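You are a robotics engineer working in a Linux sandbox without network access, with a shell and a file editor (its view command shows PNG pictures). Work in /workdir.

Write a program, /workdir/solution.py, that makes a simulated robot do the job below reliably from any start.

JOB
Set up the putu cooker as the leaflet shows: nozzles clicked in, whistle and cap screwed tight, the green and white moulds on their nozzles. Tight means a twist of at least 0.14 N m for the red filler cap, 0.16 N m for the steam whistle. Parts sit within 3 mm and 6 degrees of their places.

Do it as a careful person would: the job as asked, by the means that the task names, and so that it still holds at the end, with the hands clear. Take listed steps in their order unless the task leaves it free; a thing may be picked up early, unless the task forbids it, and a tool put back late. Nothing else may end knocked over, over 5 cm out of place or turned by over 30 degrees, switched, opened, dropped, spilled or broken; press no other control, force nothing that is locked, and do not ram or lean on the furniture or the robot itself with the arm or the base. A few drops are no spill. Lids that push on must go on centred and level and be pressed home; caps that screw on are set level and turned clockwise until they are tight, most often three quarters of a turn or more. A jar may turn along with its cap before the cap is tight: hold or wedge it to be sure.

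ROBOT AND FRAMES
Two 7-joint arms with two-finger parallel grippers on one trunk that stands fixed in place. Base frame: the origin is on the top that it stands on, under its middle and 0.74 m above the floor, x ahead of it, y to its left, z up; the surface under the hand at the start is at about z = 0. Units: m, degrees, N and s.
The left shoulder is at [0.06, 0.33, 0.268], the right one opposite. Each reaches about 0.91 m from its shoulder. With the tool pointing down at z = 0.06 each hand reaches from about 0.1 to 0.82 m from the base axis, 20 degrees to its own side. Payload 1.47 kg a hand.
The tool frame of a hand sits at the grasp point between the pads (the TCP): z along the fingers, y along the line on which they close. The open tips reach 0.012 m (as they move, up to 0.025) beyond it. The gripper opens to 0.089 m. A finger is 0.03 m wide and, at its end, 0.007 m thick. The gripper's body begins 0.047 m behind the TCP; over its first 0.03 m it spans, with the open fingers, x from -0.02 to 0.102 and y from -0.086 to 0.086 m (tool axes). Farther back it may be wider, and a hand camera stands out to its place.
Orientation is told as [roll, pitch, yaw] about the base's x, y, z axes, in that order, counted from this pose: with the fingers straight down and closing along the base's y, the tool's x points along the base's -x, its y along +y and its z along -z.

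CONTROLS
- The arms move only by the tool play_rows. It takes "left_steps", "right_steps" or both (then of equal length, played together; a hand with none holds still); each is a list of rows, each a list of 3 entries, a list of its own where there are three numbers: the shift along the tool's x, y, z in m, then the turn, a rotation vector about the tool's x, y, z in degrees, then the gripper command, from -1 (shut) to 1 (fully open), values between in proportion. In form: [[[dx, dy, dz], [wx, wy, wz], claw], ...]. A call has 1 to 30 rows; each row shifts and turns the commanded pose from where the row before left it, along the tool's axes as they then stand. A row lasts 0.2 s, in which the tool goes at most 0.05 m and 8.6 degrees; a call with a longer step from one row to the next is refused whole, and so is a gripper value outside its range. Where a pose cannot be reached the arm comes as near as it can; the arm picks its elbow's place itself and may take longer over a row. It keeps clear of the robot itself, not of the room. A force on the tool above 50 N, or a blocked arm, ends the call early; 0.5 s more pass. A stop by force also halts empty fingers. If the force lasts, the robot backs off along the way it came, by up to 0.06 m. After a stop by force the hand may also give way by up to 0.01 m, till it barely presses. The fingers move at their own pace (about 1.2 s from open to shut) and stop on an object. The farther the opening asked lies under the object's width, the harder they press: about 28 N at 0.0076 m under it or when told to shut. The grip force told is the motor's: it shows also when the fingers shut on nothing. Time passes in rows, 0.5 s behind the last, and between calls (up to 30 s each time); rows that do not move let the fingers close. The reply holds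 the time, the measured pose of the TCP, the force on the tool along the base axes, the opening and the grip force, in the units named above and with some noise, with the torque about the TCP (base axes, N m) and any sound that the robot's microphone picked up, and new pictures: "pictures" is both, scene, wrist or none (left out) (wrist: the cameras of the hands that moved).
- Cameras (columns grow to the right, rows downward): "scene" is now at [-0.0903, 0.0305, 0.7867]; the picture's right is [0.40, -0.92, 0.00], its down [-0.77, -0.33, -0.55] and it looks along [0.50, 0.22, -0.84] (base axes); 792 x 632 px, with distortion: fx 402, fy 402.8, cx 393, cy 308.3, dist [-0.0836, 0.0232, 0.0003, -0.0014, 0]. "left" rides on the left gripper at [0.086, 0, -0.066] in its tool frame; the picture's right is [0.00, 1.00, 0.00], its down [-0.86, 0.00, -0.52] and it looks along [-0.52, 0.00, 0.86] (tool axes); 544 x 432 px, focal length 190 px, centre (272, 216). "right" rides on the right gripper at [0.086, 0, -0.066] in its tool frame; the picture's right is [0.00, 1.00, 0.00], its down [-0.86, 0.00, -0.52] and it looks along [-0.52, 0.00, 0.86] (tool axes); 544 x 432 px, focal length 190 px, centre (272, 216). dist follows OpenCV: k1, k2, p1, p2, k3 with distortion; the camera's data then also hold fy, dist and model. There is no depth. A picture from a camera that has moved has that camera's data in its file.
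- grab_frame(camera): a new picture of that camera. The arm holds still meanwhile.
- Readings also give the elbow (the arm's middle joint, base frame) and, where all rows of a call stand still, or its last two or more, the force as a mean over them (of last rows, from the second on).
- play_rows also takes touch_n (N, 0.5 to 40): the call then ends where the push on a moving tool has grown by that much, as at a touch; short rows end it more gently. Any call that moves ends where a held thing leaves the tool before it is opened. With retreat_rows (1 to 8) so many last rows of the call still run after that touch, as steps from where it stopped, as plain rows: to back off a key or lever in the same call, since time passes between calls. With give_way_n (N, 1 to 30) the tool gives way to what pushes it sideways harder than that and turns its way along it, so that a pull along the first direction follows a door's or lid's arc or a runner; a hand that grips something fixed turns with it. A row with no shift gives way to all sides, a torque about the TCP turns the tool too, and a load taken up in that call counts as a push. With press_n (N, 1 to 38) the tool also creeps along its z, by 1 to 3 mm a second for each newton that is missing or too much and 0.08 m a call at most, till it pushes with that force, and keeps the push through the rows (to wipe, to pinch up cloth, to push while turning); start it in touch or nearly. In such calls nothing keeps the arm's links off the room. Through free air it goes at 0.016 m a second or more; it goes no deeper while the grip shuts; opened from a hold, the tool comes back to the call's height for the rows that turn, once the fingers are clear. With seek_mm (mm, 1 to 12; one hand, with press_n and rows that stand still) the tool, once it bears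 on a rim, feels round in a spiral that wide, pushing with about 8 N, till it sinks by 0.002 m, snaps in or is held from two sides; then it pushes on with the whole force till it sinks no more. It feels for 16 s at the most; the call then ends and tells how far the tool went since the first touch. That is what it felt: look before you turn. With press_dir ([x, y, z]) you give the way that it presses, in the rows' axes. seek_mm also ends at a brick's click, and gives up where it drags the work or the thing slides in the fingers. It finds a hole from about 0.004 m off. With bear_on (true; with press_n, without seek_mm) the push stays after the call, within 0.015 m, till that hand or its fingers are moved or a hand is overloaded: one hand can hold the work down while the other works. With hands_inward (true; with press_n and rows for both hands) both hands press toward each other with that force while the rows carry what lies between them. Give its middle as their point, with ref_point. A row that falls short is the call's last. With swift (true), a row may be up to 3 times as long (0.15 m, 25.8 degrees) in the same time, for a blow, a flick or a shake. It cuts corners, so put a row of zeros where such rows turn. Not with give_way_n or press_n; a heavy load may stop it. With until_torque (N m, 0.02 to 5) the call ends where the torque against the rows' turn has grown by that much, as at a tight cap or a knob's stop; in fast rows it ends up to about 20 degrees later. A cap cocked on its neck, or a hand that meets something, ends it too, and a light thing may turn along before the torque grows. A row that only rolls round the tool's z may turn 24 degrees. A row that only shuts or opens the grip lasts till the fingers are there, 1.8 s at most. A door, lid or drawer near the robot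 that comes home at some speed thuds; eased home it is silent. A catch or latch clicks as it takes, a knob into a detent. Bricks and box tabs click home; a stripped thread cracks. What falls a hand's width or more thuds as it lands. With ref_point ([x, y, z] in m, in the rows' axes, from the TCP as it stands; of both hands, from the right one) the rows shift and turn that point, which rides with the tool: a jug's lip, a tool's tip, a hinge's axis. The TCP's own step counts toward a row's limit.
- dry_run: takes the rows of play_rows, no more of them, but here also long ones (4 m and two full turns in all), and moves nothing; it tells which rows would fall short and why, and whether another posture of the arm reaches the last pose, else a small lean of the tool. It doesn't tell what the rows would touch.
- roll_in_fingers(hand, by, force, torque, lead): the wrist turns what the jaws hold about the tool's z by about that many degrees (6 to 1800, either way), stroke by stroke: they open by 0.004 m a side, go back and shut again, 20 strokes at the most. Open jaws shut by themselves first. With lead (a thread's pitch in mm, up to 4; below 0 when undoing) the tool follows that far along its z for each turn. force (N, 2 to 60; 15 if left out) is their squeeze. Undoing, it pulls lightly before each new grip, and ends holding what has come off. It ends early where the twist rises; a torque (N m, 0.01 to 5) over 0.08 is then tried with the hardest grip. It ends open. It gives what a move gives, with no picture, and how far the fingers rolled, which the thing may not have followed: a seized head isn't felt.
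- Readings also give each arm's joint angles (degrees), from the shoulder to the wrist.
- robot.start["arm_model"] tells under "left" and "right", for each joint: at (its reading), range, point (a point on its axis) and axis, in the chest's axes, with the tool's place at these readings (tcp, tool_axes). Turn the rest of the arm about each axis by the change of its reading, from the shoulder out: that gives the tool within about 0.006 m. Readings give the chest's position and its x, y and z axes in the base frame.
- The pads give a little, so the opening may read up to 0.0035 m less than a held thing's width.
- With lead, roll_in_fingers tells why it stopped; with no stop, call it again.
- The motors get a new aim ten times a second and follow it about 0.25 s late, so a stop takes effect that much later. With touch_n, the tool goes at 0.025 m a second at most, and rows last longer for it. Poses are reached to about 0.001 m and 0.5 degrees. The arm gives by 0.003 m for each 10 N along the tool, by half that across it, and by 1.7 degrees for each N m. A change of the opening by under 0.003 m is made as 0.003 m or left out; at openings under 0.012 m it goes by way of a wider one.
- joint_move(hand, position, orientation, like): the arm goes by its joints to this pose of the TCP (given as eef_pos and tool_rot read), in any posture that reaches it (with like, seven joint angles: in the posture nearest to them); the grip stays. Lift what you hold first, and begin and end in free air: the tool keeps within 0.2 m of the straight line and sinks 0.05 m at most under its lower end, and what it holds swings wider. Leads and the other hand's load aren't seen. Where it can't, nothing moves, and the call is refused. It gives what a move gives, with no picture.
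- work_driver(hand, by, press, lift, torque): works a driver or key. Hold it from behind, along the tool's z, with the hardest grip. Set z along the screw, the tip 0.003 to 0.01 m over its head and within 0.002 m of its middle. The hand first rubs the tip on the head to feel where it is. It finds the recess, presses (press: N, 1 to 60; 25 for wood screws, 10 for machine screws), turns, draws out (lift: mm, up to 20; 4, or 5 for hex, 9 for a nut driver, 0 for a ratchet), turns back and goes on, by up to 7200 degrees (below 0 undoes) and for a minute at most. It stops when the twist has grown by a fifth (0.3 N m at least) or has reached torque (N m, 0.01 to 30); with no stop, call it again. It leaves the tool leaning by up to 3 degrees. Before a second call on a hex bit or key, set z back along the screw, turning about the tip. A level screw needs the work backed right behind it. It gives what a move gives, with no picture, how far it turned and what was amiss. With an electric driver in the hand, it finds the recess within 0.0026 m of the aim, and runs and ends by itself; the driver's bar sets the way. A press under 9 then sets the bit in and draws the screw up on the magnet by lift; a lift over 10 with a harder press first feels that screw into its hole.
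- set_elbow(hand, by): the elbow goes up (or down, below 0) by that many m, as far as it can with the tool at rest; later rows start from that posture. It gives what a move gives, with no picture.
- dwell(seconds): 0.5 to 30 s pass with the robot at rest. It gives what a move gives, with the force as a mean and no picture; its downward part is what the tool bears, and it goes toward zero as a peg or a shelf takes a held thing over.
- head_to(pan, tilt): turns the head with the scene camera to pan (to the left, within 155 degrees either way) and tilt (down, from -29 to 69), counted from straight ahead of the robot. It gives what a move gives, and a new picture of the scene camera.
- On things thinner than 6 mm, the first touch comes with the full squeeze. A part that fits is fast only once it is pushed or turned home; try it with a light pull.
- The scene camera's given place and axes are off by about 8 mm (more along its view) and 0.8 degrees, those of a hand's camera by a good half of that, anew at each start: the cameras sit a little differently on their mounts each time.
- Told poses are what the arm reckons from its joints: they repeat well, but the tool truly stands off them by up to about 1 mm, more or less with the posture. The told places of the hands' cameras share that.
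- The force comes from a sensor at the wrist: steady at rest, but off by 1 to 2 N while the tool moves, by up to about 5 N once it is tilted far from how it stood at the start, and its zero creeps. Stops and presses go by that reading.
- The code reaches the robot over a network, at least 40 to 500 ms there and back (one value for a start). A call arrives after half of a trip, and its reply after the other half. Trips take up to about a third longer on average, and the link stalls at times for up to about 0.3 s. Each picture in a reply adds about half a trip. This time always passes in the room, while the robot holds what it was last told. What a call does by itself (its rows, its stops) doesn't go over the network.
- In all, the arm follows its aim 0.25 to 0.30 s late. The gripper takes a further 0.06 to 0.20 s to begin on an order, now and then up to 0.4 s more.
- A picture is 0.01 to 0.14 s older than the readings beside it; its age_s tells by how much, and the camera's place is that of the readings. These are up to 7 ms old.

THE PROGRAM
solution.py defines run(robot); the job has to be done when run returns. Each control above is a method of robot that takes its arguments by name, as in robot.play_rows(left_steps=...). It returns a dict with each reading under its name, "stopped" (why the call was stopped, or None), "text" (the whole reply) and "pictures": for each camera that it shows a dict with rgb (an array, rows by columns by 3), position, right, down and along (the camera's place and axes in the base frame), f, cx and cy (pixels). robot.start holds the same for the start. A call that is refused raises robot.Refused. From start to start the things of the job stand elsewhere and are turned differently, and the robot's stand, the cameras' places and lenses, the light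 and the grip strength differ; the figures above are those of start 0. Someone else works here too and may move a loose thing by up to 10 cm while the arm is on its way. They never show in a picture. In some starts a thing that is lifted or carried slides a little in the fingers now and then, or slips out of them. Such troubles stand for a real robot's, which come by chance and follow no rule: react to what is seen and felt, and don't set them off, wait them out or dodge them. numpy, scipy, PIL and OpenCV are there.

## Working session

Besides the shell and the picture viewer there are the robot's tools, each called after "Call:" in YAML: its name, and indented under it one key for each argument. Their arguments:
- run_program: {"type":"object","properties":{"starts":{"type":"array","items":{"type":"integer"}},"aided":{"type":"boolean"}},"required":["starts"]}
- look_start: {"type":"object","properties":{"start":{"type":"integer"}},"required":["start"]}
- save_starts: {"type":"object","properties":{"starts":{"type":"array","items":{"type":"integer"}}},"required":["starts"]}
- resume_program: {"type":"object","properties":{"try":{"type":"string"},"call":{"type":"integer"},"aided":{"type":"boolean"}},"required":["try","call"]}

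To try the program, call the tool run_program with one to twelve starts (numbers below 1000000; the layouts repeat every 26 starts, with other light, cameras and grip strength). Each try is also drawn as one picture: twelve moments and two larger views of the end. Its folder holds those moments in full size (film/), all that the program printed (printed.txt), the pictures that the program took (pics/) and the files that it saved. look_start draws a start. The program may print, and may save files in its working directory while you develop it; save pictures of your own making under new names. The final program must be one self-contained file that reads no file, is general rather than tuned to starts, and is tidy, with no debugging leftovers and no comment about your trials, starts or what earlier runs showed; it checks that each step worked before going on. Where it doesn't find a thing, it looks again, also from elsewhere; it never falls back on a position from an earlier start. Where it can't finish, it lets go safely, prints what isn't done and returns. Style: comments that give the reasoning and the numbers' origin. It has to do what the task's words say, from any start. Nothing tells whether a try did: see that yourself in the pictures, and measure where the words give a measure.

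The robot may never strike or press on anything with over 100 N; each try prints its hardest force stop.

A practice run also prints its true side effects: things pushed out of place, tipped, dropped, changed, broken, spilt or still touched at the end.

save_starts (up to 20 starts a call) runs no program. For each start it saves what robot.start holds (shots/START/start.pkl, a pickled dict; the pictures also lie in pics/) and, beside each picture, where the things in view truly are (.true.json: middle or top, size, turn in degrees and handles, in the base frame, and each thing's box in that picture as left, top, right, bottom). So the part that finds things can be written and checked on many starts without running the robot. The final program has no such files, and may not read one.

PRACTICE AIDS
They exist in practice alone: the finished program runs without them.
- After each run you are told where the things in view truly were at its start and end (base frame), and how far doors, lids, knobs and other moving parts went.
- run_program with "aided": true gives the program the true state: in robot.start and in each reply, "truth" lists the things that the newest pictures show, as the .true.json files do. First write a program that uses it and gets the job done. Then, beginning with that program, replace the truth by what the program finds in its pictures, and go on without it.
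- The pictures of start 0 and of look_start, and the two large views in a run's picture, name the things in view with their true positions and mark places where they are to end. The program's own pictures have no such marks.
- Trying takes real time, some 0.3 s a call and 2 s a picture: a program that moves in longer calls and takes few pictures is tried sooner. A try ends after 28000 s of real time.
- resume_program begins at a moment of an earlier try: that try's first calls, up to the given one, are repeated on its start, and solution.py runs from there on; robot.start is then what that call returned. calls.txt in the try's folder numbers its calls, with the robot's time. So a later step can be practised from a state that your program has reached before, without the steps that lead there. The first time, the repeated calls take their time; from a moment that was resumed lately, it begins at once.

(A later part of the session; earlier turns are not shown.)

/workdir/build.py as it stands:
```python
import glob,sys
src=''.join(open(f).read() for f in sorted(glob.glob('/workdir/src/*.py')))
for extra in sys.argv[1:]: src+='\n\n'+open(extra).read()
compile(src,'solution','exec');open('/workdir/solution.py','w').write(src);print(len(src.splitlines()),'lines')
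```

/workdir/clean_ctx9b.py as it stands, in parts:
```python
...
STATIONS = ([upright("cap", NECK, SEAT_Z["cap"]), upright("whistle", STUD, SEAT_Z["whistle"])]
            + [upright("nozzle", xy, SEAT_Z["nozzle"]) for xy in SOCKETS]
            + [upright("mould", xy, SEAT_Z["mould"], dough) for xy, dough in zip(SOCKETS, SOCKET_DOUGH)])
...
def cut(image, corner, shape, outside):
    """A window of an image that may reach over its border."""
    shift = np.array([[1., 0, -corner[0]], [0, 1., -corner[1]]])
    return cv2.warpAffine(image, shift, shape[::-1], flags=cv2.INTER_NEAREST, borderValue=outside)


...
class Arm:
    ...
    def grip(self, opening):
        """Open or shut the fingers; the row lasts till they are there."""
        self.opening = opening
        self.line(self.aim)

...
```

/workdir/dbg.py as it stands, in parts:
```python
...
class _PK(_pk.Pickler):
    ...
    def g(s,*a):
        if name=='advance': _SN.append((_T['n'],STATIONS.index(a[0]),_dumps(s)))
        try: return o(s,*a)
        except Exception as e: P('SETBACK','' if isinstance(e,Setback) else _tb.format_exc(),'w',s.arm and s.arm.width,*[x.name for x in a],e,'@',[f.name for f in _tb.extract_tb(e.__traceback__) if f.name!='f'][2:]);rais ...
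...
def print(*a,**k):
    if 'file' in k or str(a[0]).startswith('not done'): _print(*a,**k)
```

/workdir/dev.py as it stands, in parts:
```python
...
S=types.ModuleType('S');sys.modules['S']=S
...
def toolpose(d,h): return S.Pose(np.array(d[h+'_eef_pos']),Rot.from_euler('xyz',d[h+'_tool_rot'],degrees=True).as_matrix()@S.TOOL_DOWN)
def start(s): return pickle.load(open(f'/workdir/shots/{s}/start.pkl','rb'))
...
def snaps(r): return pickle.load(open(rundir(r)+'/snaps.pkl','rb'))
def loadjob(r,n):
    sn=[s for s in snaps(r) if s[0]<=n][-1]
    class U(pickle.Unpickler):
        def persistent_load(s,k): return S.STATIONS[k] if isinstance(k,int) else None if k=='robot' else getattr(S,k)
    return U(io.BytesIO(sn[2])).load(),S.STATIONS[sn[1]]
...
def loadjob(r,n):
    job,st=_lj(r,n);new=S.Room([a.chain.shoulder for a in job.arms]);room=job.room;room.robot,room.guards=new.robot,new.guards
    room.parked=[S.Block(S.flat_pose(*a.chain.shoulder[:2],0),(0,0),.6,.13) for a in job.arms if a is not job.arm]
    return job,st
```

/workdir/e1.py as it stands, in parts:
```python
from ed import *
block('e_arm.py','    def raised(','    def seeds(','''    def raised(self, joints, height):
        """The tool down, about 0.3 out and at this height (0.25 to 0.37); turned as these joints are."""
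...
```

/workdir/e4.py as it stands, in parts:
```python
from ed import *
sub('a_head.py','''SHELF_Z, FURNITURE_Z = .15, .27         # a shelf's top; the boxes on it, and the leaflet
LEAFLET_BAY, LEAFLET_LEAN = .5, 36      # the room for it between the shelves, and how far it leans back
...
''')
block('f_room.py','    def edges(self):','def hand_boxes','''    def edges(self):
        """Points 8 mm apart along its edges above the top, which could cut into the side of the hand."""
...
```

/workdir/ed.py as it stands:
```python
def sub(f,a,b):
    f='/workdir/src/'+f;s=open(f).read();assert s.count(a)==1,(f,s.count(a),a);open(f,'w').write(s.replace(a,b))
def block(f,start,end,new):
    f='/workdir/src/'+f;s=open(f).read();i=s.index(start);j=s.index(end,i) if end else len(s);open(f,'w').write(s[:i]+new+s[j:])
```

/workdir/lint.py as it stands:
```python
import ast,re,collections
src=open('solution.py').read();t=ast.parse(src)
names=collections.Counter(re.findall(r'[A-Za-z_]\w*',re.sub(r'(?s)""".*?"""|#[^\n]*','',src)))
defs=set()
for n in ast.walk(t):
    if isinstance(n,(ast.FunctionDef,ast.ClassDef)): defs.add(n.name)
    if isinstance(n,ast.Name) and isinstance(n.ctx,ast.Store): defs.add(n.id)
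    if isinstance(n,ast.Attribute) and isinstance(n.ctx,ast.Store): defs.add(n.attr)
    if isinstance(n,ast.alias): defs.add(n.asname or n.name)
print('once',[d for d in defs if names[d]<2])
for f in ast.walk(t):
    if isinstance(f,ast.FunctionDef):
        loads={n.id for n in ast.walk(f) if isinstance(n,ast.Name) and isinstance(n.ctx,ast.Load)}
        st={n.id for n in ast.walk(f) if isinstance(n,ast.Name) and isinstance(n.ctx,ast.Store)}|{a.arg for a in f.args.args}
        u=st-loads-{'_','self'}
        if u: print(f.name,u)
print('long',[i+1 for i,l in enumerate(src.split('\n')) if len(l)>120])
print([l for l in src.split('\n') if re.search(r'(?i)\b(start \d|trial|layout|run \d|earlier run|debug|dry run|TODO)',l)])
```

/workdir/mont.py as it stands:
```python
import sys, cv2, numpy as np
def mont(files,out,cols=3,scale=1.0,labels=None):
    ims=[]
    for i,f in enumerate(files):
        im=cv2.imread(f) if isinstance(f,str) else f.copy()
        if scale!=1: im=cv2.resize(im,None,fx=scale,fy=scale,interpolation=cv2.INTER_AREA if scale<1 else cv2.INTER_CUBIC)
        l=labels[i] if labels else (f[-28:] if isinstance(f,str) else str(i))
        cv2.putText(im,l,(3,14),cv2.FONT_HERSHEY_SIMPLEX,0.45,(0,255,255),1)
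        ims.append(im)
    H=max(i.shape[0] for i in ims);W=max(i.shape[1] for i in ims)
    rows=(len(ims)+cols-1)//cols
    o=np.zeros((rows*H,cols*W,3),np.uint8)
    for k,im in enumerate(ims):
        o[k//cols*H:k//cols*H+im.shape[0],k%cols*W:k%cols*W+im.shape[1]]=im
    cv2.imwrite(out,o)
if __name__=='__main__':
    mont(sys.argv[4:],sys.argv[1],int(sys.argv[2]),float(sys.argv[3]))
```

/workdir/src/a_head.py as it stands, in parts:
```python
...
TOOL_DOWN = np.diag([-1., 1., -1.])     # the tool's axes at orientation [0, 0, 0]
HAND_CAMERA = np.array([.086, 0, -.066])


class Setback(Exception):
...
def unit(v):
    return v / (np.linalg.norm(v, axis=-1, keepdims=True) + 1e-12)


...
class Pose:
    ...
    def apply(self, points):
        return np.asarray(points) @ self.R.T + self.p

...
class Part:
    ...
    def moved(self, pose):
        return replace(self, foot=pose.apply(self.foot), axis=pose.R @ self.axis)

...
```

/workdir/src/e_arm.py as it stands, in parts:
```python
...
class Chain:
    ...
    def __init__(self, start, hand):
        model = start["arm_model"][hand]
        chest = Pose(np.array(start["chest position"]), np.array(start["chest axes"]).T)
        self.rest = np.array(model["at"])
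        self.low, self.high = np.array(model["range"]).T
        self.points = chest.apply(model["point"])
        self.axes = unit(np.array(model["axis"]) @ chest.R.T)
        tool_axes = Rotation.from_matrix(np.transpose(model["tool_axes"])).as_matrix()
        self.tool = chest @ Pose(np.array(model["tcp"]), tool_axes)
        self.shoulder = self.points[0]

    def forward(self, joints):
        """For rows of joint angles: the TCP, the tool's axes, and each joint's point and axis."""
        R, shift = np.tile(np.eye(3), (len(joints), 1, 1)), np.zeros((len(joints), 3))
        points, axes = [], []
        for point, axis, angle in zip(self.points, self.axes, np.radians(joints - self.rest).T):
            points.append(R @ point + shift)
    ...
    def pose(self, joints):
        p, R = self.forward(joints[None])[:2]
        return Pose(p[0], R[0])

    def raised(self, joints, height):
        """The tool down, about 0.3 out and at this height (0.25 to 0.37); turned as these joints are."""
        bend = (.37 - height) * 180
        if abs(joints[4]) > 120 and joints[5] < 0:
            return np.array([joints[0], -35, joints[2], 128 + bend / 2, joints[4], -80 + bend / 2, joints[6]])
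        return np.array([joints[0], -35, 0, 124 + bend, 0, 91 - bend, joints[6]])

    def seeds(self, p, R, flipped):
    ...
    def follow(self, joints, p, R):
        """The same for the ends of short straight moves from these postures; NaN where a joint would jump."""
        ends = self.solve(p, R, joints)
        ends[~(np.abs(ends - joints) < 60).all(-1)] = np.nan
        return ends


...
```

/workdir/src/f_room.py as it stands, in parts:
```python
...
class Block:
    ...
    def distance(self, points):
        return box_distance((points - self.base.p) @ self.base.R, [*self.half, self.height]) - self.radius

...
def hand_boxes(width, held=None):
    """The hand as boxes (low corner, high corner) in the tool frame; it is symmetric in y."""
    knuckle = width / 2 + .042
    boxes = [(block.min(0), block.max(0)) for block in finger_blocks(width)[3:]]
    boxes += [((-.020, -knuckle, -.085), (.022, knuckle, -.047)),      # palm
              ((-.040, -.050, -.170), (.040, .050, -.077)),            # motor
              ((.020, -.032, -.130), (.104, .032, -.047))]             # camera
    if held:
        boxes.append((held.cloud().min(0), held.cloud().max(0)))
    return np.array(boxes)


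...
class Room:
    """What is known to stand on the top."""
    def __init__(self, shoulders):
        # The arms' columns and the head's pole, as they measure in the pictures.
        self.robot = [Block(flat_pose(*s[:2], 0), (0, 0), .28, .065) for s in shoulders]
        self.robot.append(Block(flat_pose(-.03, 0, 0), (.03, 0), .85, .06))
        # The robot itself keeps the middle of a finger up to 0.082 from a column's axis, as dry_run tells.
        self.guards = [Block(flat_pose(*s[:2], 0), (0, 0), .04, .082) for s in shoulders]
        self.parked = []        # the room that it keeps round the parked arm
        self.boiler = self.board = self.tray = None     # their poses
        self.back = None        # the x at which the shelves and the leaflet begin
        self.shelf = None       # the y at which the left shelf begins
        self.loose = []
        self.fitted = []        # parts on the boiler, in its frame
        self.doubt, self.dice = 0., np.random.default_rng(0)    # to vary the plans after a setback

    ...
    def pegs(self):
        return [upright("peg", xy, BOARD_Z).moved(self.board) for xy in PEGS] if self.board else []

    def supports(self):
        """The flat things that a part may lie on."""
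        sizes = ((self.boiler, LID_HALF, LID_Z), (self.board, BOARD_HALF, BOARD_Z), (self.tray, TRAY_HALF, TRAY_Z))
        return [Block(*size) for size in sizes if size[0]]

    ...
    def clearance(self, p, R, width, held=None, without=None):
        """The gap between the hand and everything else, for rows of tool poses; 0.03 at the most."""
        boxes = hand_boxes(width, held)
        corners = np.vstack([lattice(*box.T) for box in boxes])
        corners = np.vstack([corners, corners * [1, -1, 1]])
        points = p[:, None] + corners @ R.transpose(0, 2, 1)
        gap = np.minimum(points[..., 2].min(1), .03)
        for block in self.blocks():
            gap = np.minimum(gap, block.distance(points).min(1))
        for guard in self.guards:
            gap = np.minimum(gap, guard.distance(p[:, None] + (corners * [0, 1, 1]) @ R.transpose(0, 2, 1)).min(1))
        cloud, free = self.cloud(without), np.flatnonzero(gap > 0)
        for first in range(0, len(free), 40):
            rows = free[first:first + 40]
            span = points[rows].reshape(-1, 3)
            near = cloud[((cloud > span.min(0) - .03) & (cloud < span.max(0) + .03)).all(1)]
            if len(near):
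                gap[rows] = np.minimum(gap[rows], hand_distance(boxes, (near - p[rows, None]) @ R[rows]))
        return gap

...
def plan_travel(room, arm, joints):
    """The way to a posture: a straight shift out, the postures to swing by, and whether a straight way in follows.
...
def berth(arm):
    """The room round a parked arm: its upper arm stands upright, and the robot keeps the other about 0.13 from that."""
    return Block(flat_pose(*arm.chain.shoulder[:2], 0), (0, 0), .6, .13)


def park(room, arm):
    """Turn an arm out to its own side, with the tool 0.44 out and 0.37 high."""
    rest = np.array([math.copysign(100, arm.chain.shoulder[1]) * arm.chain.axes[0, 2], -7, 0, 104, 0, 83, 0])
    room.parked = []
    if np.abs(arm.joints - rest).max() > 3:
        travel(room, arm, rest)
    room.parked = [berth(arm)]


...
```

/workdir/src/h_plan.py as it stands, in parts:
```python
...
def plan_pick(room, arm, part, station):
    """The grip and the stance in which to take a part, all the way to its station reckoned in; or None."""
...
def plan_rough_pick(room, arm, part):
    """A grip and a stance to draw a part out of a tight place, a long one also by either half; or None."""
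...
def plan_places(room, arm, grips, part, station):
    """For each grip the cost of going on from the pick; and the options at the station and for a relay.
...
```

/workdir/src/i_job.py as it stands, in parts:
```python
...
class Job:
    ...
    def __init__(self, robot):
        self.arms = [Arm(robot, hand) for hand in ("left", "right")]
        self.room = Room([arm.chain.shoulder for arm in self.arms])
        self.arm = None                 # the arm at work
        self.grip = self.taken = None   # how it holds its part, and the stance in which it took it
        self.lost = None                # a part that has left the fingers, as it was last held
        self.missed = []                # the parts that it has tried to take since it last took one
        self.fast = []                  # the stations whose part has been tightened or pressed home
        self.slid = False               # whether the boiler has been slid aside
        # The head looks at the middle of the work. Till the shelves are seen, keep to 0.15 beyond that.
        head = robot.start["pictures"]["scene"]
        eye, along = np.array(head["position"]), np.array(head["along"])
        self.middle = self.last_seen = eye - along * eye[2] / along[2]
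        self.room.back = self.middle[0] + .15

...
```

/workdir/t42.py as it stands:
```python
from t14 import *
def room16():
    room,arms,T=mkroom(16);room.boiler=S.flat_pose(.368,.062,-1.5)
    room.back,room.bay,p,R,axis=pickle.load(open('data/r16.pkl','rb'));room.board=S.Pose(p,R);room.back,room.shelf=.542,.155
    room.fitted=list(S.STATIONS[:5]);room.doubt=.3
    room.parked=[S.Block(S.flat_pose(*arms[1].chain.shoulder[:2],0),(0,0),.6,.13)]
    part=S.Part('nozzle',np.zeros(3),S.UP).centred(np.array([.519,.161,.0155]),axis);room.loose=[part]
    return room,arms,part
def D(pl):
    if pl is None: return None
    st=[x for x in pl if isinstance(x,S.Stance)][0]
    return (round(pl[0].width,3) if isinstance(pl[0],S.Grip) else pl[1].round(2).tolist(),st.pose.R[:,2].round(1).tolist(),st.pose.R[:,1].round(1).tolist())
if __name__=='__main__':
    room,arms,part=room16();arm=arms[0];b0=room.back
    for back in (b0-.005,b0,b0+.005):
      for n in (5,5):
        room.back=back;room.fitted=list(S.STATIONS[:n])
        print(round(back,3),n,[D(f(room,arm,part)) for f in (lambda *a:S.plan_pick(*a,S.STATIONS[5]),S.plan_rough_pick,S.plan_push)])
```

```bash
cd /workdir && cat > t69.py <<'E'
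from dev import *
out=[]
c=[]
for s in range(0,16):
    try: d=start(s)
    except Exception: continue
    for h in ('left','right'):
      T=toolpose(d,h)
      for cam in ('scene',{'left':'right','right':'left'}[h]):
        pic=d['pictures'][cam];pt=T.apply([0,0,-.12]);v=pt-np.array(pic['position']);u=S.unit(v)
        if u@pic['along']>.75: c.append((-abs(u@T.R[:,1])+np.linalg.norm(v)*200/pic['f']/2,s,h,cam))
c.sort();print(c[:6])
for _,s,h,cam in c[:3]:
    d=start(s);T=toolpose(d,h);pic=d['pictures'][cam];R=np.array([pic['right'],pic['down'],pic['along']])
    K=np.array([[pic['f'],0,pic['cx']],[0,pic.get('fy',pic['f']),pic['cy']],[0,0,1.]])
    pr=lambda P:cv2.projectPoints((np.atleast_2d(P)-pic['position'])@R.T,np.zeros(3),np.zeros(3),K,np.array(pic.get('dist',[0]*5),float))[0][:,0]
    im=cv2.resize(np.array(pic['rgb'])[:,:,::-1],None,fx=3,fy=3,interpolation=cv2.INTER_CUBIC)
    for lo,hi in S.hand_boxes(.088)[3:]:
        P=T.apply([[lo[0],0,lo[2]],[hi[0],0,lo[2]],[hi[0],0,hi[2]],[lo[0],0,hi[2]]]);cv2.polylines(im,[(pr(P)*3).astype(np.int32)],True,(0,0,255),1)
    out.append(S.cut(im,(pr(T.apply([0,0,-.12]))[0]*3).astype(int)-330,(660,660),0))
cv2.imwrite('m.png',np.hstack(out))
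E
python3 t69.py
```

```text
[(np.float64(-0.6715992414818501), 8, 'left', 'scene'), (np.float64(-0.4779192568970247), 9, 'left', 'scene'), (np.float64(-0.4355356159033109), 0, 'left', 'scene'), (np.float64(-0.41073861225010166), 4, 'left', 'scene'), (np.float64(-0.40844738066826497), 6, 'left', 'scene'), (np.float64(-0.3329084616668676), 2, 'left', 'scene')]
```

View /workdir/m.png

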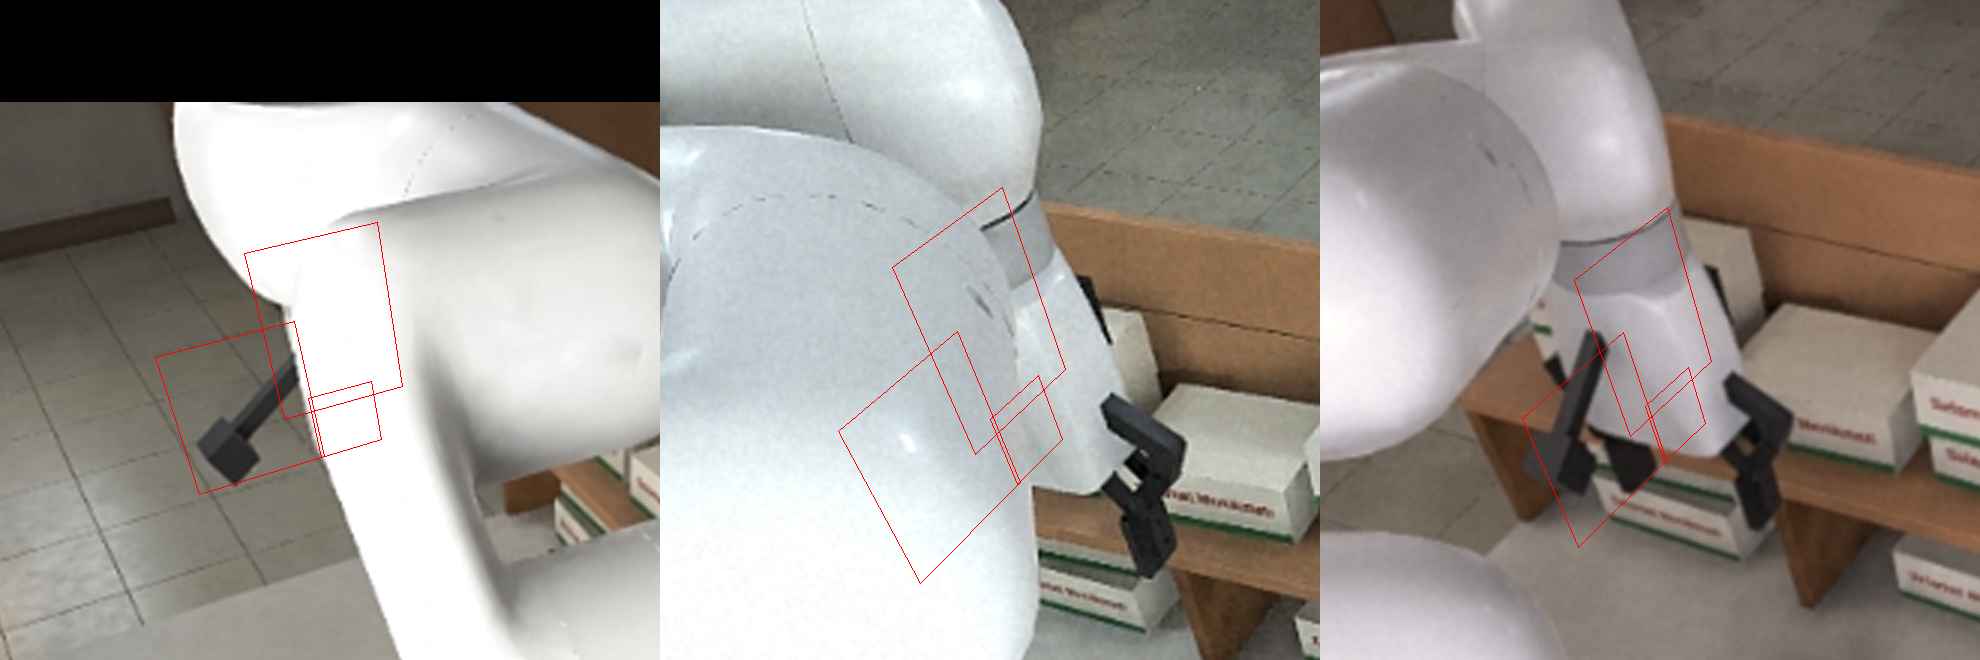

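```bash
cd /workdir && python3 - <<'E'
from ed import *
sub('e_arm.py','''        """The tool down, about 0.3 out and at this height (0.25 to 0.37); turned as these joints are."""
''','''        """The tool down, about 0.3 out and at this height (0.25 to 0.37); turned as these joints are.

        Turned inward by more than 60 degrees, the hand would come too near the head's pole.
        """
''')
sub('e_arm.py','''        return np.array([joints[0], -35, 0, 124 + bend, 0, 91 - bend, joints[6]])
''','''        swing = self.inward * min(self.inward * joints[0], 60)
        return np.array([swing, -35, 0, 124 + bend, 0, 91 - bend, joints[6]])
''')
sub('e_arm.py','''        self.shoulder = self.points[0]
''','''        self.shoulder = self.points[0]

    @property
    def inward(self):
        """The sign of the first joint's turn towards the other arm."""
        return -np.sign(self.shoulder[1] * self.axes[0, 2])
''')
sub('f_room.py','''    rest = np.array([math.copysign(100, arm.chain.shoulder[1]) * arm.chain.axes[0, 2], -7, 0, 104, 0, 83, 0])
''','''    rest = np.array([-100 * arm.chain.inward, -7, 0, 104, 0, 83, 0])
''')
E
cat > t68.py <<'E'
from t42 import *
job,st=loadjob('045_start79',835);arm=job.arm;room=job.room;print([a.chain.inward for a in job.arms])
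rest = np.array([-100*arm.chain.inward, -7, 0, 104, 0, 83, 0]);room.parked=[]
print(S.plan_travel(room,arm,rest))
job,st=loadjob('045_start79',446);arm=job.arm;room=job.room
J=arm.chain.follow(arm.joints,(arm.pose.p+.07*arm.pose.R[:,2])[None],arm.pose.R);print(J,arm.chain.forward(J)[2],[p.top for p in room.pegs()])
E
python3 t68.py
cat > solution.py <<'E'
def run(robot):
    for k in range(9):
        r=robot.play_rows(left_steps=[[[0,0,.005],[0,0,0],.2]]*(9 if k==0 else 1),touch_n=3)
        d=robot.dwell(seconds=.6)
        print(r['stopped'],[d['left_'+n] for n in ('eef_pos','tool_rot','ft_force','wrist_torque','joint angles')])
        if r['stopped']: break
    robot.grab_frame(camera='left');robot.grab_frame(camera='scene')
    raise SystemError("probe only")
E
```

```text
[np.float64(1.0), np.float64(1.0)]
(array([0., 0., 0.]), array([[  65.4   ,   16.2   ,    0.4667,   97.3333,  -27.6667,   64.5333,  -81.6   ],
       [  62.7   ,   -9.4   ,    0.2333,  110.6667,  -13.8333,   77.7667,  -81.6   ],
       [  60.    ,  -35.    ,    0.    ,  124.    ,    0.    ,   91.    ,  -81.6   ],
       [   6.6667,  -25.6667,    0.    ,  117.3333,    0.    ,   88.3333,  -54.4   ],
       [ -46.6667,  -16.3333,    0.    ,  110.6667,    0.    ,   85.6667,  -27.2   ],
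       [-100.    ,   -7.    ,    0.    ,  104.    ,    0.    ,   83.    ,    0.    ]]), False)
[[  -6.8383   24.9651   18.2     150.2906 -163.5293   67.7881  166.7944]] [[[0.06   0.3299 0.2681]
  [0.06   0.3299 0.2681]
  [0.1828 0.3446 0.5337]
  [0.2297 0.3338 0.5127]
  [0.3326 0.2715 0.1828]
  [0.3326 0.2715 0.1828]
  [0.4014 0.2637 0.0808]]] [array([0.267 , 0.3732, 0.024 ]), array([0.3367, 0.3665, 0.024 ]), array([0.2594, 0.2936, 0.024 ]), array([0.3291, 0.2869, 0.024 ])]
```

Call:
resume_program:
  try: "045_start79"
  call: 443
  aided: true

```text
start 79: the program crashed; ended at 1148 s after 10 calls; force stops 0; side effects: none; picture: runs/046_start79/film.png
truly, at the start (base frame, m): putu boiler middle [0.349, 0.036, 0.052], turned -91.0 degrees; bamboo mould of green dough middle [0.387, -0.198, 0.042], turned -88.0 degrees; bamboo mould of white dough middle [0.467, -0.195, 0.042], turned -88.0 degrees; bamboo mould of white dough middle [0.47, -0.275, 0.042], turned -88.0 degrees; bamboo mould of green dough middle [0.39, -0.278, 0.042], turned -88.0 degrees; steam nozzle middle [0.32, 0.341, 0.027], turned -130.0 degrees; steam nozzle middle [0.485, 0.28, 0.029], turned -37.0 degrees; steam nozzle middle [0.267, 0.229, 0.029], turned -138.0 degrees; steam nozzle middle [0.313, 0.474, 0.017], turned -107.0 degrees; red filler cap middle [0.378, 0.228, 0.019], turned 22.0 degrees; steam whistle middle [0.378, 0.456, 0.017], turned 67.0 degrees; leaflet middle [0.643, -0.077, 0.133], turned -88.0 degrees; packed snack box middle [0.651, 0.3, 0.229], turned -90.0 degrees; nozzle board middle [0.348, 0.326, 0.012], turned -95.0 degrees; mould tray middle [0.428, -0.237, 0.007], turned -88.0 degrees; packed snack box middle [0.661, 0.298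, 0.174], turned -92.0 degrees
truly, at the end (base frame, m): putu boiler middle [0.349, 0.036, 0.052], turned -92.0 degrees; bamboo mould of green dough middle [0.387, -0.198, 0.042], turned -88.0 degrees; bamboo mould of white dough middle [0.467, -0.195, 0.042], turned -88.0 degrees; bamboo mould of white dough middle [0.47, -0.275, 0.042], turned -88.0 degrees; bamboo mould of green dough middle [0.39, -0.278, 0.042], turned -88.0 degrees; steam nozzle middle [0.389, 0.035, 0.106], turned -64.0 degrees; steam nozzle middle [0.565, 0.275, 0.016], turned -126.0 degrees; steam nozzle middle [0.391, 0.107, 0.106], turned 25.0 degrees; steam nozzle middle [0.311, 0.109, 0.106], turned -48.0 degrees; red filler cap middle [0.305, -0.035, 0.094], turned -172.0 degrees; steam whistle middle [0.392, -0.037, 0.121], turned 118.0 degrees; packed snack box middle [0.66, 0.354, 0.028], turned -92.0 degrees; packed snack box middle [0.661, 0.298, 0.174], turned -92.0 degrees; nozzle board middle [0.348, 0.326, 0.012], turned -95.0 degrees; packed snack box middle [0.651, 0.3, 0.229], turned -90.0 degrees; packed snack box middle [0.654, 0.496, 0.174], turned -87.0 degrees
None [[0.5197, 0.2716, 0.0408], [-11.2, 71.0, 172.1], [0.1, 0.5, -0.6], [-0.04, -0.04, -0.07], [-1.8, 20.8, 15.4, 154.9, -161.3, 68.3, 169.1]]
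None [[0.5241, 0.2713, 0.0395], [-11.2, 71.0, 172.1], [0.2, 0.6, -0.5], [-0.06, -0.04, -0.09], [-1.9, 21.5, 15.2, 153.9, -161.5, 68.0, 168.9]]
None [[0.5292, 0.2719, 0.038], [-11.2, 71.0, 172.1], [-0.1, 0.5, -0.4], [-0.04, -0.04, -0.07], [-2.0, 22.2, 15.0, 153.0, -161.9, 67.8, 168.8]]
stopped in row 1 (left hand): the force on the tool changed by as much as was asked; the commanded pose now lies on the row's line, as far along as the tool got [[0.5318, 0.2721, 0.0368], [-11.2, 71.0, 172.1], [0.1, 0.7, -0.5], [-0.05, -0.04, -0.1], [-2.1, 22.7, 14.9, 152.4, -162.1, 67.7, 168.7]]
Traceback (most recent call last):
  File "solution.py", line 8, in run
    raise SystemError("probe only")
SystemError: probe only
```

```bash
cd /workdir && cat > solution.py <<'E'
def run(robot):
    r=robot.play_rows(left_steps=[[[0,0,.005],[0,0,0],.2]]*11,touch_n=3)
    for k in range(16):
        r=robot.play_rows(left_steps=[[[0,0,.001],[0,0,0],.2]])
        d=robot.dwell(seconds=.6)
        print(r['stopped'],[d['left_'+n] for n in ('eef_pos','ft_force','wrist_torque')])
        if max(map(abs,d['left_ft_force']))>6: break
    robot.grab_frame(camera='left');robot.grab_frame(camera='scene')
    raise SystemError("probe only")
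E
```

```text
(no output)
```

Call:
resume_program:
  try: "045_start79"
  call: 443
  aided: true

```text
start 79: the program crashed; ended at 1168 s after 27 calls; force stops 0; side effects: putu board is still touched; picture: runs/047_start79/film.png
truly, at the start (base frame, m): putu boiler middle [0.349, 0.036, 0.052], turned -91.0 degrees; bamboo mould of green dough middle [0.387, -0.198, 0.042], turned -88.0 degrees; bamboo mould of white dough middle [0.467, -0.195, 0.042], turned -88.0 degrees; bamboo mould of white dough middle [0.47, -0.275, 0.042], turned -88.0 degrees; bamboo mould of green dough middle [0.39, -0.278, 0.042], turned -88.0 degrees; steam nozzle middle [0.32, 0.341, 0.027], turned -130.0 degrees; steam nozzle middle [0.485, 0.28, 0.029], turned -37.0 degrees; steam nozzle middle [0.267, 0.229, 0.029], turned -138.0 degrees; steam nozzle middle [0.313, 0.474, 0.017], turned -107.0 degrees; red filler cap middle [0.378, 0.228, 0.019], turned 22.0 degrees; steam whistle middle [0.378, 0.456, 0.017], turned 67.0 degrees; leaflet middle [0.643, -0.077, 0.133], turned -88.0 degrees; packed snack box middle [0.651, 0.3, 0.229], turned -90.0 degrees; nozzle board middle [0.348, 0.326, 0.012], turned -95.0 degrees; mould tray middle [0.428, -0.237, 0.007], turned -88.0 degrees; packed snack box middle [0.661, 0.298, 0.174], turned -92.0 degrees
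truly, at the end (base frame, m): putu boiler middle [0.349, 0.036, 0.052], turned -92.0 degrees; bamboo mould of green dough middle [0.387, -0.198, 0.042], turned -88.0 degrees; bamboo mould of white dough middle [0.467, -0.195, 0.042], turned -88.0 degrees; bamboo mould of white dough middle [0.47, -0.275, 0.042], turned -88.0 degrees; bamboo mould of green dough middle [0.39, -0.278, 0.042], turned -88.0 degrees; steam nozzle middle [0.389, 0.035, 0.106], turned -64.0 degrees; steam nozzle middle [0.565, 0.275, 0.016], turned -126.0 degrees; steam nozzle middle [0.391, 0.107, 0.106], turned 25.0 degrees; steam nozzle middle [0.311, 0.109, 0.106], turned -48.0 degrees; red filler cap middle [0.305, -0.035, 0.094], turned -172.0 degrees; steam whistle middle [0.392, -0.037, 0.121], turned 118.0 degrees; packed snack box middle [0.66, 0.354, 0.028], turned -92.0 degrees; packed snack box middle [0.661, 0.298, 0.174], turned -92.0 degrees; nozzle board middle [0.348, 0.326, 0.012], turned -95.0 degrees; packed snack box middle [0.651, 0.3, 0.229], turned -90.0 degrees; packed snack box middle [0.654, 0.496, 0.174], turned -87.0 degrees
None [[0.5302, 0.2718, 0.0373], [0.0, 0.4, -0.6], [-0.05, -0.06, -0.07]]
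None [[0.5311, 0.272, 0.0371], [-0.1, 0.5, -0.7], [-0.04, -0.07, -0.08]]
None [[0.5323, 0.272, 0.0372], [-0.1, 0.3, -0.7], [-0.04, -0.08, -0.04]]
None [[0.5329, 0.2722, 0.0369], [0.0, 0.5, -0.4], [-0.05, -0.05, -0.07]]
None [[0.5334, 0.2722, 0.0362], [-1.2, 0.3, 2.0], [-0.1, 0.23, -0.06]]
None [[0.5346, 0.2723, 0.0364], [0.3, 1.0, 1.8], [-0.08, 0.16, -0.11]]
None [[0.5347, 0.2725, 0.0357], [-1.3, 0.9, 2.9], [-0.1, 0.29, -0.12]]
None [[0.535, 0.2725, 0.0354], [-2.4, 0.8, 3.6], [-0.12, 0.4, -0.15]]
None [[0.5371, 0.2727, 0.0353], [-1.8, 0.9, 4.8], [-0.13, 0.5, -0.13]]
None [[0.537, 0.2726, 0.035], [-3.1, 0.7, 5.8], [-0.16, 0.63, -0.14]]
None [[0.537, 0.2726, 0.035], [-3.1, 0.7, 5.7], [-0.15, 0.61, -0.15]]
None [[0.5379, 0.2723, 0.0345], [-3.8, 1.0, 6.4], [-0.18, 0.7, -0.19]]
Traceback (most recent call last):
  File "solution.py", line 9, in run
    raise SystemError("probe only")
SystemError: probe only
```

```bash
cd /workdir && cp clean_ctx9b.py solution.py && python3 - <<'E'
from ed import *
sub('f_room.py','''              ((-.040, -.050, -.170), (.040, .050, -.077)),            # motor
''','''              ((-.040, -.050, -.170), (.040, .050, -.077)),            # motor
              ((-.056, -.028, -.170), (-.040, .028, -.080)),           # its round back, as a touch shows it
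''')
E
cat > t70.py <<'E'
from t42 import *
import os
new=S.hand_boxes
def old(w,h=None): return np.delete(new(w,h),5,0)
res=[];N=0
for f in sorted(glob.glob('runs/*/snaps.pkl')):
    r=f.split('/')[1]
    if r<'033': continue
    seen=set()
    for sn in snaps(r):
        class U(pickle.Unpickler):
            def persistent_load(s,k): return S.STATIONS[k] if isinstance(k,int) else None if k=='robot' else getattr(S,k)
        job=U(io.BytesIO(sn[2])).load()
        if not job.arm.held or job.taken is None: continue
        key=tuple(job.taken.pose.p.round(4))
        if key in seen: continue
        seen.add(key);room=job.room;n=S.Room([a.chain.shoulder for a in job.arms]);room.robot,room.guards,room.parked=n.robot,n.guards,[]
        if not hasattr(room,'shelf'): room.shelf=None
        P=job.taken.pose;g=[];N+=1
        for S.hand_boxes in (old,new): g.append(round(float(room.clearance(P.p[None],P.R[None],job.grip.width+S.SPARE)[0]),4))
        if g[1]<min(g[0]-1e-4,.002): print(r,sn[0],job.arm.held.kind,g,P.p.round(3),P.R[:,2].round(2),P.R[:,0].round(2))
print(N)
E
python3 t70.py; cat t14.py | head -50
```

```text
034_start27 121 whistle [0.0024, -0.0063] [0.374 0.441 0.036] [ 0.2   0.87 -0.45] [0.1  0.44 0.89]
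034_start28 189 whistle [0.0058, 0.0012] [0.407 0.44  0.036] [ 0.02 -0.97 -0.24] [ 0.   -0.24  0.97]
037_start68 425 nozzle [0.0073, -0.0043] [0.516 0.164 0.038] [ 0.19 -0.13 -0.97] [-0.98 -0.14 -0.17]
038_start46 149 whistle [0.0058, 0.0005] [0.416 0.394 0.036] [-0.01 -0.97 -0.23] [-0.   -0.23  0.97]
038_start53 117 whistle [0.0026, -0.0059] [0.374 0.441 0.037] [ 0.19  0.87 -0.46] [0.1  0.44 0.89]
039_start59 189 whistle [0.006, -0.0002] [0.419 0.434 0.036] [-0.   -0.97 -0.23] [-0.   -0.23  0.97]
044_start79 118 whistle [0.0025, -0.0061] [0.374 0.441 0.037] [ 0.19  0.87 -0.45] [0.1  0.44 0.89]
045_start79 829 nozzle [0.0037, -0.0033] [0.548 0.276 0.031] [ 0.54 -0.03 -0.84] [-0.84  0.06 -0.54]
700
from dev import *
KIND={'steam nozzle':'nozzle','steam whistle':'whistle','red filler cap':'cap'}
def pitch(g): return round(np.degrees(np.arctan2(g.held.axis[0],-g.held.axis[2])))
class FA:
    def __init__(s,st,h): s.chain=S.Chain(st,h);s.hand=h
def rest(kind,xy,tilt,az,z):
    p=S.Part(kind,np.zeros(3),S.UP).centred(np.r_[xy,0.],S.direction(tilt,az));return p.at_height(p.foot[2]+z-p.rings()[...,2].min())
def mkroom(s):
    st=start(s);T=truths(s);arms=[FA(st,h) for h in ('left','right')];room=S.Room([a.chain.shoulder for a in arms])
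    g=lambda n:[S.flat_pose(*t['centre'][:2],t['yaw']) for t in T if t['name']==n]
    room.boiler=g('putu boiler')[0];room.board=(g('nozzle board') or [None])[0];room.back=.55 if s!=8 else .40
    return room,arms,T
if __name__=='__main__':
  for k in S.HOLDS:
    t=time.time();G=S.grips_for(k);print(k,len(G),round(time.time()-t,1),sorted({(g.width,pitch(g)) for g in G}).__len__(),[ (w,min(pitch(g) for g in G if g.width==w),max(pitch(g) for g in G if g.width==w)) for w in {g.width for g in G}])
  rng=np.random.default_rng(1)
  for s in [int(a) for a in sys.argv[1:]] or range(16):
    room,arms,T=mkroom(s);out=[];t0=time.time()
    for t in T:
        k=KIND.get(t['name'])
        if k:
            p=S.Part(k,np.zeros(3),S.UP).centred(np.array(t['centre']),S.direction(t['tilt'],rng.uniform(0,360)));low=min(q[2]-room.ground(q) for q in p.rings().reshape(-1,3));room.loose.append(p.at_height(p.foot[2]-low))
    for stn in S.STATIONS[:6]:
        c=[p for p in room.loose if p.kind==stn.kind]
        if not c: continue
        p=c[0];a=arms[0]
        try:
            g,sta=S.plan_pick(room,a,p,stn);c,fi,re=S.plan_places(room,a,[g],p,stn);rel=c[0]<fi.least[0];pl=(re if rel else fi).stance(0)
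            F=lambda q:'F' if abs(q.joints[4])>120 and q.joints[5]<0 else '';L=lambda q:round(S.angle_between(-q.pose.R[:,2],S.UP))
            if p.tilt>1 or pitch(g): out.append(f"{p.kind[:3]} t{p.tilt:.0f} r{np.linalg.norm((p.centre-a.chain.shoulder)[:2]):.2f} w{g.width*1e3:.0f} p{pitch(g)} l{L(sta)}{F(sta)}/{L(pl)}{F(pl)} c{c[0]:.1f}"+(' RELAY' if rel else ''))
        except S.Setback as e: out.append(f'{p.kind} t{p.tilt:.0f} NONE')
        room.loose.remove(p);room.fitted.append(stn)
    print(s,round(time.time()-t0),' | '.join(out))
```

```bash
cd /workdir && python3 - <<'E'
from ed import *
sub('f_room.py','''((-.056, -.028, -.170), (-.040, .028, -.080)),''','''((-.055, -.016, -.170), (-.040, .016, -.083)),''')
E
python3 t70.py > o1.txt &
cat > t71.py <<'E'
from t42 import *
for r,n in (('038_start53',117),('038_start46',149),('039_start59',189),('034_start28',189),('037_start68',425),('045_start79',829)):
    held=loadjob(r,n)[0];c=held.grip.held.moved(held.taken.pose)
    job,st=loadjob(r,n-1);room=job.room
    if not hasattr(room,'shelf'): room.shelf=.155 if '68' in r else None
    part=min(room.loose,key=lambda p:np.linalg.norm(p.centre-c.centre));room.loose.remove(part);room.loose.append(c)
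    arm=[a for a in job.arms if a.hand==held.arm.hand][0];room.parked=[S.berth(a) for a in job.arms if a is not arm]
    for k in range(4 if held.grip.rough else 1):
        pl=S.plan_rough_pick(room,arm,c) if held.grip.rough else S.plan_pick(room,arm,c,st)
        extra=''
        if pl and not held.grip.rough:
            cost,fi,re=S.plan_places(room,arm,[pl[0]],c,st);extra=(round(pl[0].pitch),round(held.grip.pitch),cost,fi.least)
        print(r,room.doubt,D(pl),extra)
E
python3 t71.py; wait; cat o1.txt
```

```text
038_start53 0 (0.015, [0.2, 0.8, -0.6], [1.0, -0.2, -0.0]) (-30, -20, array([2.6082]), array([2.6082]))
038_start46 0 (0.015, [-0.0, -0.6, -0.8], [1.0, -0.0, -0.0]) (60, -20, array([3.448]), array([3.448]))
039_start59 0.3 (0.015, [-0.0, -0.6, -0.8], [1.0, -0.0, 0.0]) (60, -20, array([3.5195]), array([3.5195]))
034_start28 0 (0.015, [0.0, -0.6, -0.8], [1.0, 0.0, 0.0]) (60, -20, array([3.4272]), array([3.4272]))
037_start68 0.3 (np.float64(0.035), [0.3, -0.3, -0.9], [0.6, 0.8, -0.1]) 
037_start68 0.3 (np.float64(0.042), [0.3, -0.0, -0.9], [-0.1, 1.0, -0.1]) 
037_start68 0.3 (np.float64(0.042), [0.3, 0.0, -0.9], [-0.0, 1.0, 0.0]) 
037_start68 0.3 (np.float64(0.035), [0.7, -0.6, -0.4], [-0.6, -0.8, 0.2]) 
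045_start79 1.5 None 
045_start79 1.5 None 
045_start79 1.5 None 
045_start79 1.5 None 
034_start27 121 whistle [0.0024, -0.002] [0.374 0.441 0.036] [ 0.2   0.87 -0.45] [0.1  0.44 0.89]
037_start68 425 nozzle [0.0073, -0.0028] [0.516 0.164 0.038] [ 0.19 -0.13 -0.97] [-0.98 -0.14 -0.17]
038_start53 117 whistle [0.0026, -0.0021] [0.374 0.441 0.037] [ 0.19  0.87 -0.46] [0.1  0.44 0.89]
039_start59 189 whistle [0.006, 0.0014] [0.419 0.434 0.036] [-0.   -0.97 -0.23] [-0.   -0.23  0.97]
044_start79 118 whistle [0.0025, -0.0019] [0.374 0.441 0.037] [ 0.19  0.87 -0.45] [0.1  0.44 0.89]
045_start79 829 nozzle [0.0037, -0.0044] [0.548 0.276 0.031] [ 0.54 -0.03 -0.84] [-0.84  0.06 -0.54]
700
```

```bash
cd /workdir && python3 - <<'E'
from ed import *
sub('f_room.py','''              ((-.055, -.016, -.170), (-.040, .016, -.083)),           # its round back, as a touch shows it
''','')
sub('a_head.py','''HAND_CAMERA = np.array([.086, 0, -.066])
''','''HAND_CAMERA = np.array([.086, 0, -.066])
HAND_HEEL = np.array([-.055, 0, -.083])     # what touches first if the hand lies nearly level, by force and torque
''')
sub('f_room.py','''        gap = np.minimum(points[..., 2].min(1), .03)
''','''        heel = p + R @ HAND_HEEL
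        gap = np.min([points[..., 2].min(1), heel[:, 2]] + [b.distance(heel) for b in self.supports()], 0, initial=.03)
''')
E
python3 t71.py; python3 build.py && python3 lint.py; cp solution.py clean_ctx10.py; cp clean_ctx9b.py solution.py
```

```text
038_start53 0 (0.015, [0.2, 0.9, -0.5], [1.0, -0.2, -0.0]) (-20, -20, array([1.1049]), array([1.1049]))
038_start46 0 (0.015, [-0.0, -0.6, -0.8], [1.0, -0.0, -0.0]) (60, -20, array([3.448]), array([3.448]))
039_start59 0.3 (0.015, [-0.0, -0.6, -0.8], [1.0, -0.0, 0.0]) (60, -20, array([3.5195]), array([3.5195]))
034_start28 0 (0.015, [0.0, -0.6, -0.8], [1.0, 0.0, 0.0]) (60, -20, array([3.4272]), array([3.4272]))
037_start68 0.3 (np.float64(0.035), [0.2, 0.1, -1.0], [0.1, 1.0, 0.1]) 
037_start68 0.3 (np.float64(0.042), [0.2, -0.1, -1.0], [-0.1, 1.0, -0.1]) 
037_start68 0.3 (np.float64(0.042), [0.3, 0.0, -0.9], [-0.0, 1.0, 0.0]) 
037_start68 0.3 (np.float64(0.042), [0.2, -0.2, -0.9], [0.0, 1.0, -0.2]) 
045_start79 1.5 None 
045_start79 1.5 None 
045_start79 1.5 None 
045_start79 1.5 None 
2274 lines
once ['__matmul__', 'run']
fitting_options {'cost'}
long []
[]
```

```bash
cd /workdir && for f in runs/0{33,34,37,38,39,40,42,44}*/log.txt; do awk -v f=$f '/found /{k=$5} /closed/{ if (k=="whistle") {for(i=1;i<=NF;i++) if($i=="pitch") p=$(i+1); if($0~/lean/){for(i=1;i<=NF;i++) if($i=="lean") l=$(i+1)}; on=1; n=0; s=0}} on&&/touch/{n++} on&&/SETBACK/{s++} on&&/inspect|relayed/{print f,"pitch",p,"lean",l,"touches",n,"setbacks",s,$4; on=0}' $f; done | awk '$3!=0' | sort -k3 -n
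```

```text
runs/039_start57/log.txt pitch -120 lean 16 touches 1 setbacks 0 relayed
runs/033_start29/log.txt pitch -110 lean 1 touches 1 setbacks 0 relayed
runs/038_start47/log.txt pitch -110 lean 0 touches 1 setbacks 0 relayed
runs/039_start55/log.txt pitch -110 lean 1 touches 1 setbacks 12 relayed
runs/040_start55/log.txt pitch -110 lean 2 touches 1 setbacks 0 relayed
runs/040_start73/log.txt pitch -110 lean 1 touches 1 setbacks 0 relayed
runs/034_start28/log.txt pitch -100 lean 0 touches 1 setbacks 0 relayed
runs/038_start46/log.txt pitch -100 lean 4 touches 1 setbacks 0 relayed
runs/038_start54/log.txt pitch -100 lean 0 touches 1 setbacks 0 relayed
runs/039_start59/log.txt pitch -100 lean 1 touches 1 setbacks 0 relayed
runs/040_start72/log.txt pitch -100 lean 4 touches 1 setbacks 0 relayed
runs/038_start54/log.txt pitch -86 lean 12 touches 1 setbacks 0 relayed
runs/040_start75/log.txt pitch -30 lean 67 touches 1 setbacks 0 inspect
runs/034_start27/log.txt pitch -20 lean 63 touches 1 setbacks 0 inspect
runs/038_start46/log.txt pitch -20 lean 76 touches 2 setbacks 0 inspect
runs/038_start53/log.txt pitch -20 lean 63 touches 1 setbacks 0 inspect
runs/044_start79/log.txt pitch -20 lean 63 touches 1 setbacks 0 inspect
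runs/039_start56/log.txt pitch 50 lean 31 touches 1 setbacks 0 relayed
runs/033_start30/log.txt pitch 51 lean 31 touches 1 setbacks 0 relayed
runs/033_start26/log.txt pitch 60 lean 36 touches 1 setbacks 0 inspect
runs/033_start32/log.txt pitch 60 lean 36 touches 1 setbacks 0 inspect
runs/033_start40/log.txt pitch 60 lean 39 touches 1 setbacks 0 inspect
runs/033_start41/log.txt pitch 60 lean 36 touches 1 setbacks 0 inspect
runs/038_start44/log.txt pitch 60 lean 22 touches 12 setbacks 0 inspect
runs/038_start45/log.txt pitch 60 lean 36 touches 1 setbacks 0 inspect
runs/038_start48/log.txt pitch 60 lean 28 touches 1 setbacks 0 inspect
runs/038_start51/log.txt pitch 60 lean 37 touches 1 setbacks 0 inspect
runs/039_start57/log.txt pitch 60 lean 36 touches 3 setbacks 0 inspect
runs/039_start58/log.txt pitch 60 lean 36 touches 1 setbacks 0 inspect
runs/039_start66/log.txt pitch 60 lean 38 touches 1 setbacks 0 inspect
runs/040_start67/log.txt pitch 60 lean 37 touches 1 setbacks 0 inspect
runs/040_start71/log.txt pitch 60 lean 37 touches 1 setbacks 0 inspect
runs/040_start73/log.txt pitch 60 lean 36 touches 1 setbacks 0 inspect
runs/040_start74/log.txt pitch 60 lean 28 touches 1 setbacks 0 inspect
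runs/040_start77/log.txt pitch 60 lean 35 touches 1 setbacks 0 inspect
runs/042_start72/log.txt pitch 60 lean 37 touches 2 setbacks 0 inspect
runs/042_start84/log.txt pitch 60 lean 36 touches 1 setbacks 0 inspect
runs/033_start29/log.txt pitch 70 lean 26 touches 1 setbacks 0 inspect
runs/033_start34/log.txt pitch 70 lean 28 touches 2 setbacks 0 inspect
runs/033_start36/log.txt pitch 70 lean 26 touches 3 setbacks 0 inspect
runs/033_start36/log.txt pitch 70 lean 27 touches 1 setbacks 1 SETBACK
runs/034_start28/log.txt pitch 70 lean 27 touches 2 setbacks 0 inspect
runs/034_start31/log.txt pitch 70 lean 27 touches 8 setbacks 0 inspect
runs/034_start33/log.txt pitch 70 lean 26 touches 1 setbacks 0 inspect
runs/034_start39/log.txt pitch 70 lean 27 touches 1 setbacks 0 inspect
runs/037_start42/log.txt pitch 70 lean 27 touches 1 setbacks 0 inspect
runs/037_start68/log.txt pitch 70 lean 26 touches 3 setbacks 0 inspect
runs/037_start94/log.txt pitch 70 lean 26 touches 1 setbacks 0 inspect
runs/038_start47/log.txt pitch 70 lean 27 touches 1 setbacks 0 inspect
runs/038_start52/log.txt pitch 70 lean 27 touches 1 setbacks 0 inspect
runs/038_start54/log.txt pitch 70 lean 26 touches 1 setbacks 0 inspect
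runs/039_start56/log.txt pitch 70 lean 26 touches 2 setbacks 0 inspect
runs/039_start59/log.txt pitch 70 lean 27 touches 1 setbacks 0 inspect
runs/039_start60/log.txt pitch 70 lean 27 touches 3 setbacks 0 inspect
runs/039_start61/log.txt pitch 70 lean 39 touches 1 setbacks 0 inspect
runs/039_start62/log.txt pitch 70 lean 26 touches 1 setbacks 0 inspect
runs/039_start64/log.txt pitch 70 lean 26 touches 2 setbacks 0 inspect
runs/040_start55/log.txt pitch 70 lean 27 touches 4 setbacks 0 inspect
runs/040_start70/log.txt pitch 70 lean 12 touches 5 setbacks 0 inspect
runs/040_start72/log.txt pitch 70 lean 27 touches 2 setbacks 0 inspect
runs/040_start76/log.txt pitch 70 lean 40 touches 6 setbacks 0 inspect
runs/044_start86/log.txt pitch 70 lean 27 touches 2 setbacks 0 inspect
runs/044_start88/log.txt pitch 70 lean 26 touches 2 setbacks 0 inspect
runs/044_start93/log.txt pitch 70 lean 27 touches 1 setbacks 0 inspect
runs/033_start30/log.txt pitch 80 lean 16 touches 2 setbacks 0 inspect
runs/034_start35/log.txt pitch 80 lean 26 touches 1 setbacks 0 inspect
runs/034_start37/log.txt pitch 80 lean 15 touches 9 setbacks 0 inspect
runs/034_start38/log.txt pitch 80 lean 17 touches 1 setbacks 0 inspect
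runs/038_start43/log.txt pitch 80 lean 17 touches 1 setbacks 0 inspect
runs/038_start49/log.txt pitch 80 lean 3 touches 2 setbacks 0 inspect
runs/038_start50/log.txt pitch 80 lean 31 touches 1 setbacks 0 inspect
runs/039_start63/log.txt pitch 80 lean 16 touches 3 setbacks 0 inspect
runs/039_start65/log.txt pitch 80 lean 16 touches 2 setbacks 0 inspect
runs/040_start64/log.txt pitch 80 lean 17 touches 1 setbacks 0 inspect
runs/040_start69/log.txt pitch 80 lean 16 touches 1 setbacks 0 inspect
runs/039_start65/log.txt pitch 87 lean 10 touches 1 setbacks 0 relayed
runs/033_start36/log.txt pitch 90 lean 6 touches 1 setbacks 0 relayed
runs/033_start29/log.txt pitch 100 lean 4 touches 1 setbacks 0 relayed
runs/033_start41/log.txt pitch 100 lean 4 touches 1 setbacks 0 relayed
runs/040_start67/log.txt pitch 100 lean 4 touches 1 setbacks 0 relayed
runs/042_start72/log.txt pitch 100 lean 4 touches 1 setbacks 0 relayed
runs/044_start93/log.txt pitch 100 lean 4 touches 1 setbacks 0 relayed
runs/037_start42/log.txt pitch 110 lean 20 touches 1 setbacks 0 relayed
runs/037_start68/log.txt pitch 110 lean 20 touches 1 setbacks 0 relayed
runs/037_start94/log.txt pitch 110 lean 20 touches 1 setbacks 0 relayed
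runs/034_start31/log.txt pitch 120 lean 21 touches 1 setbacks 0 relayed
```

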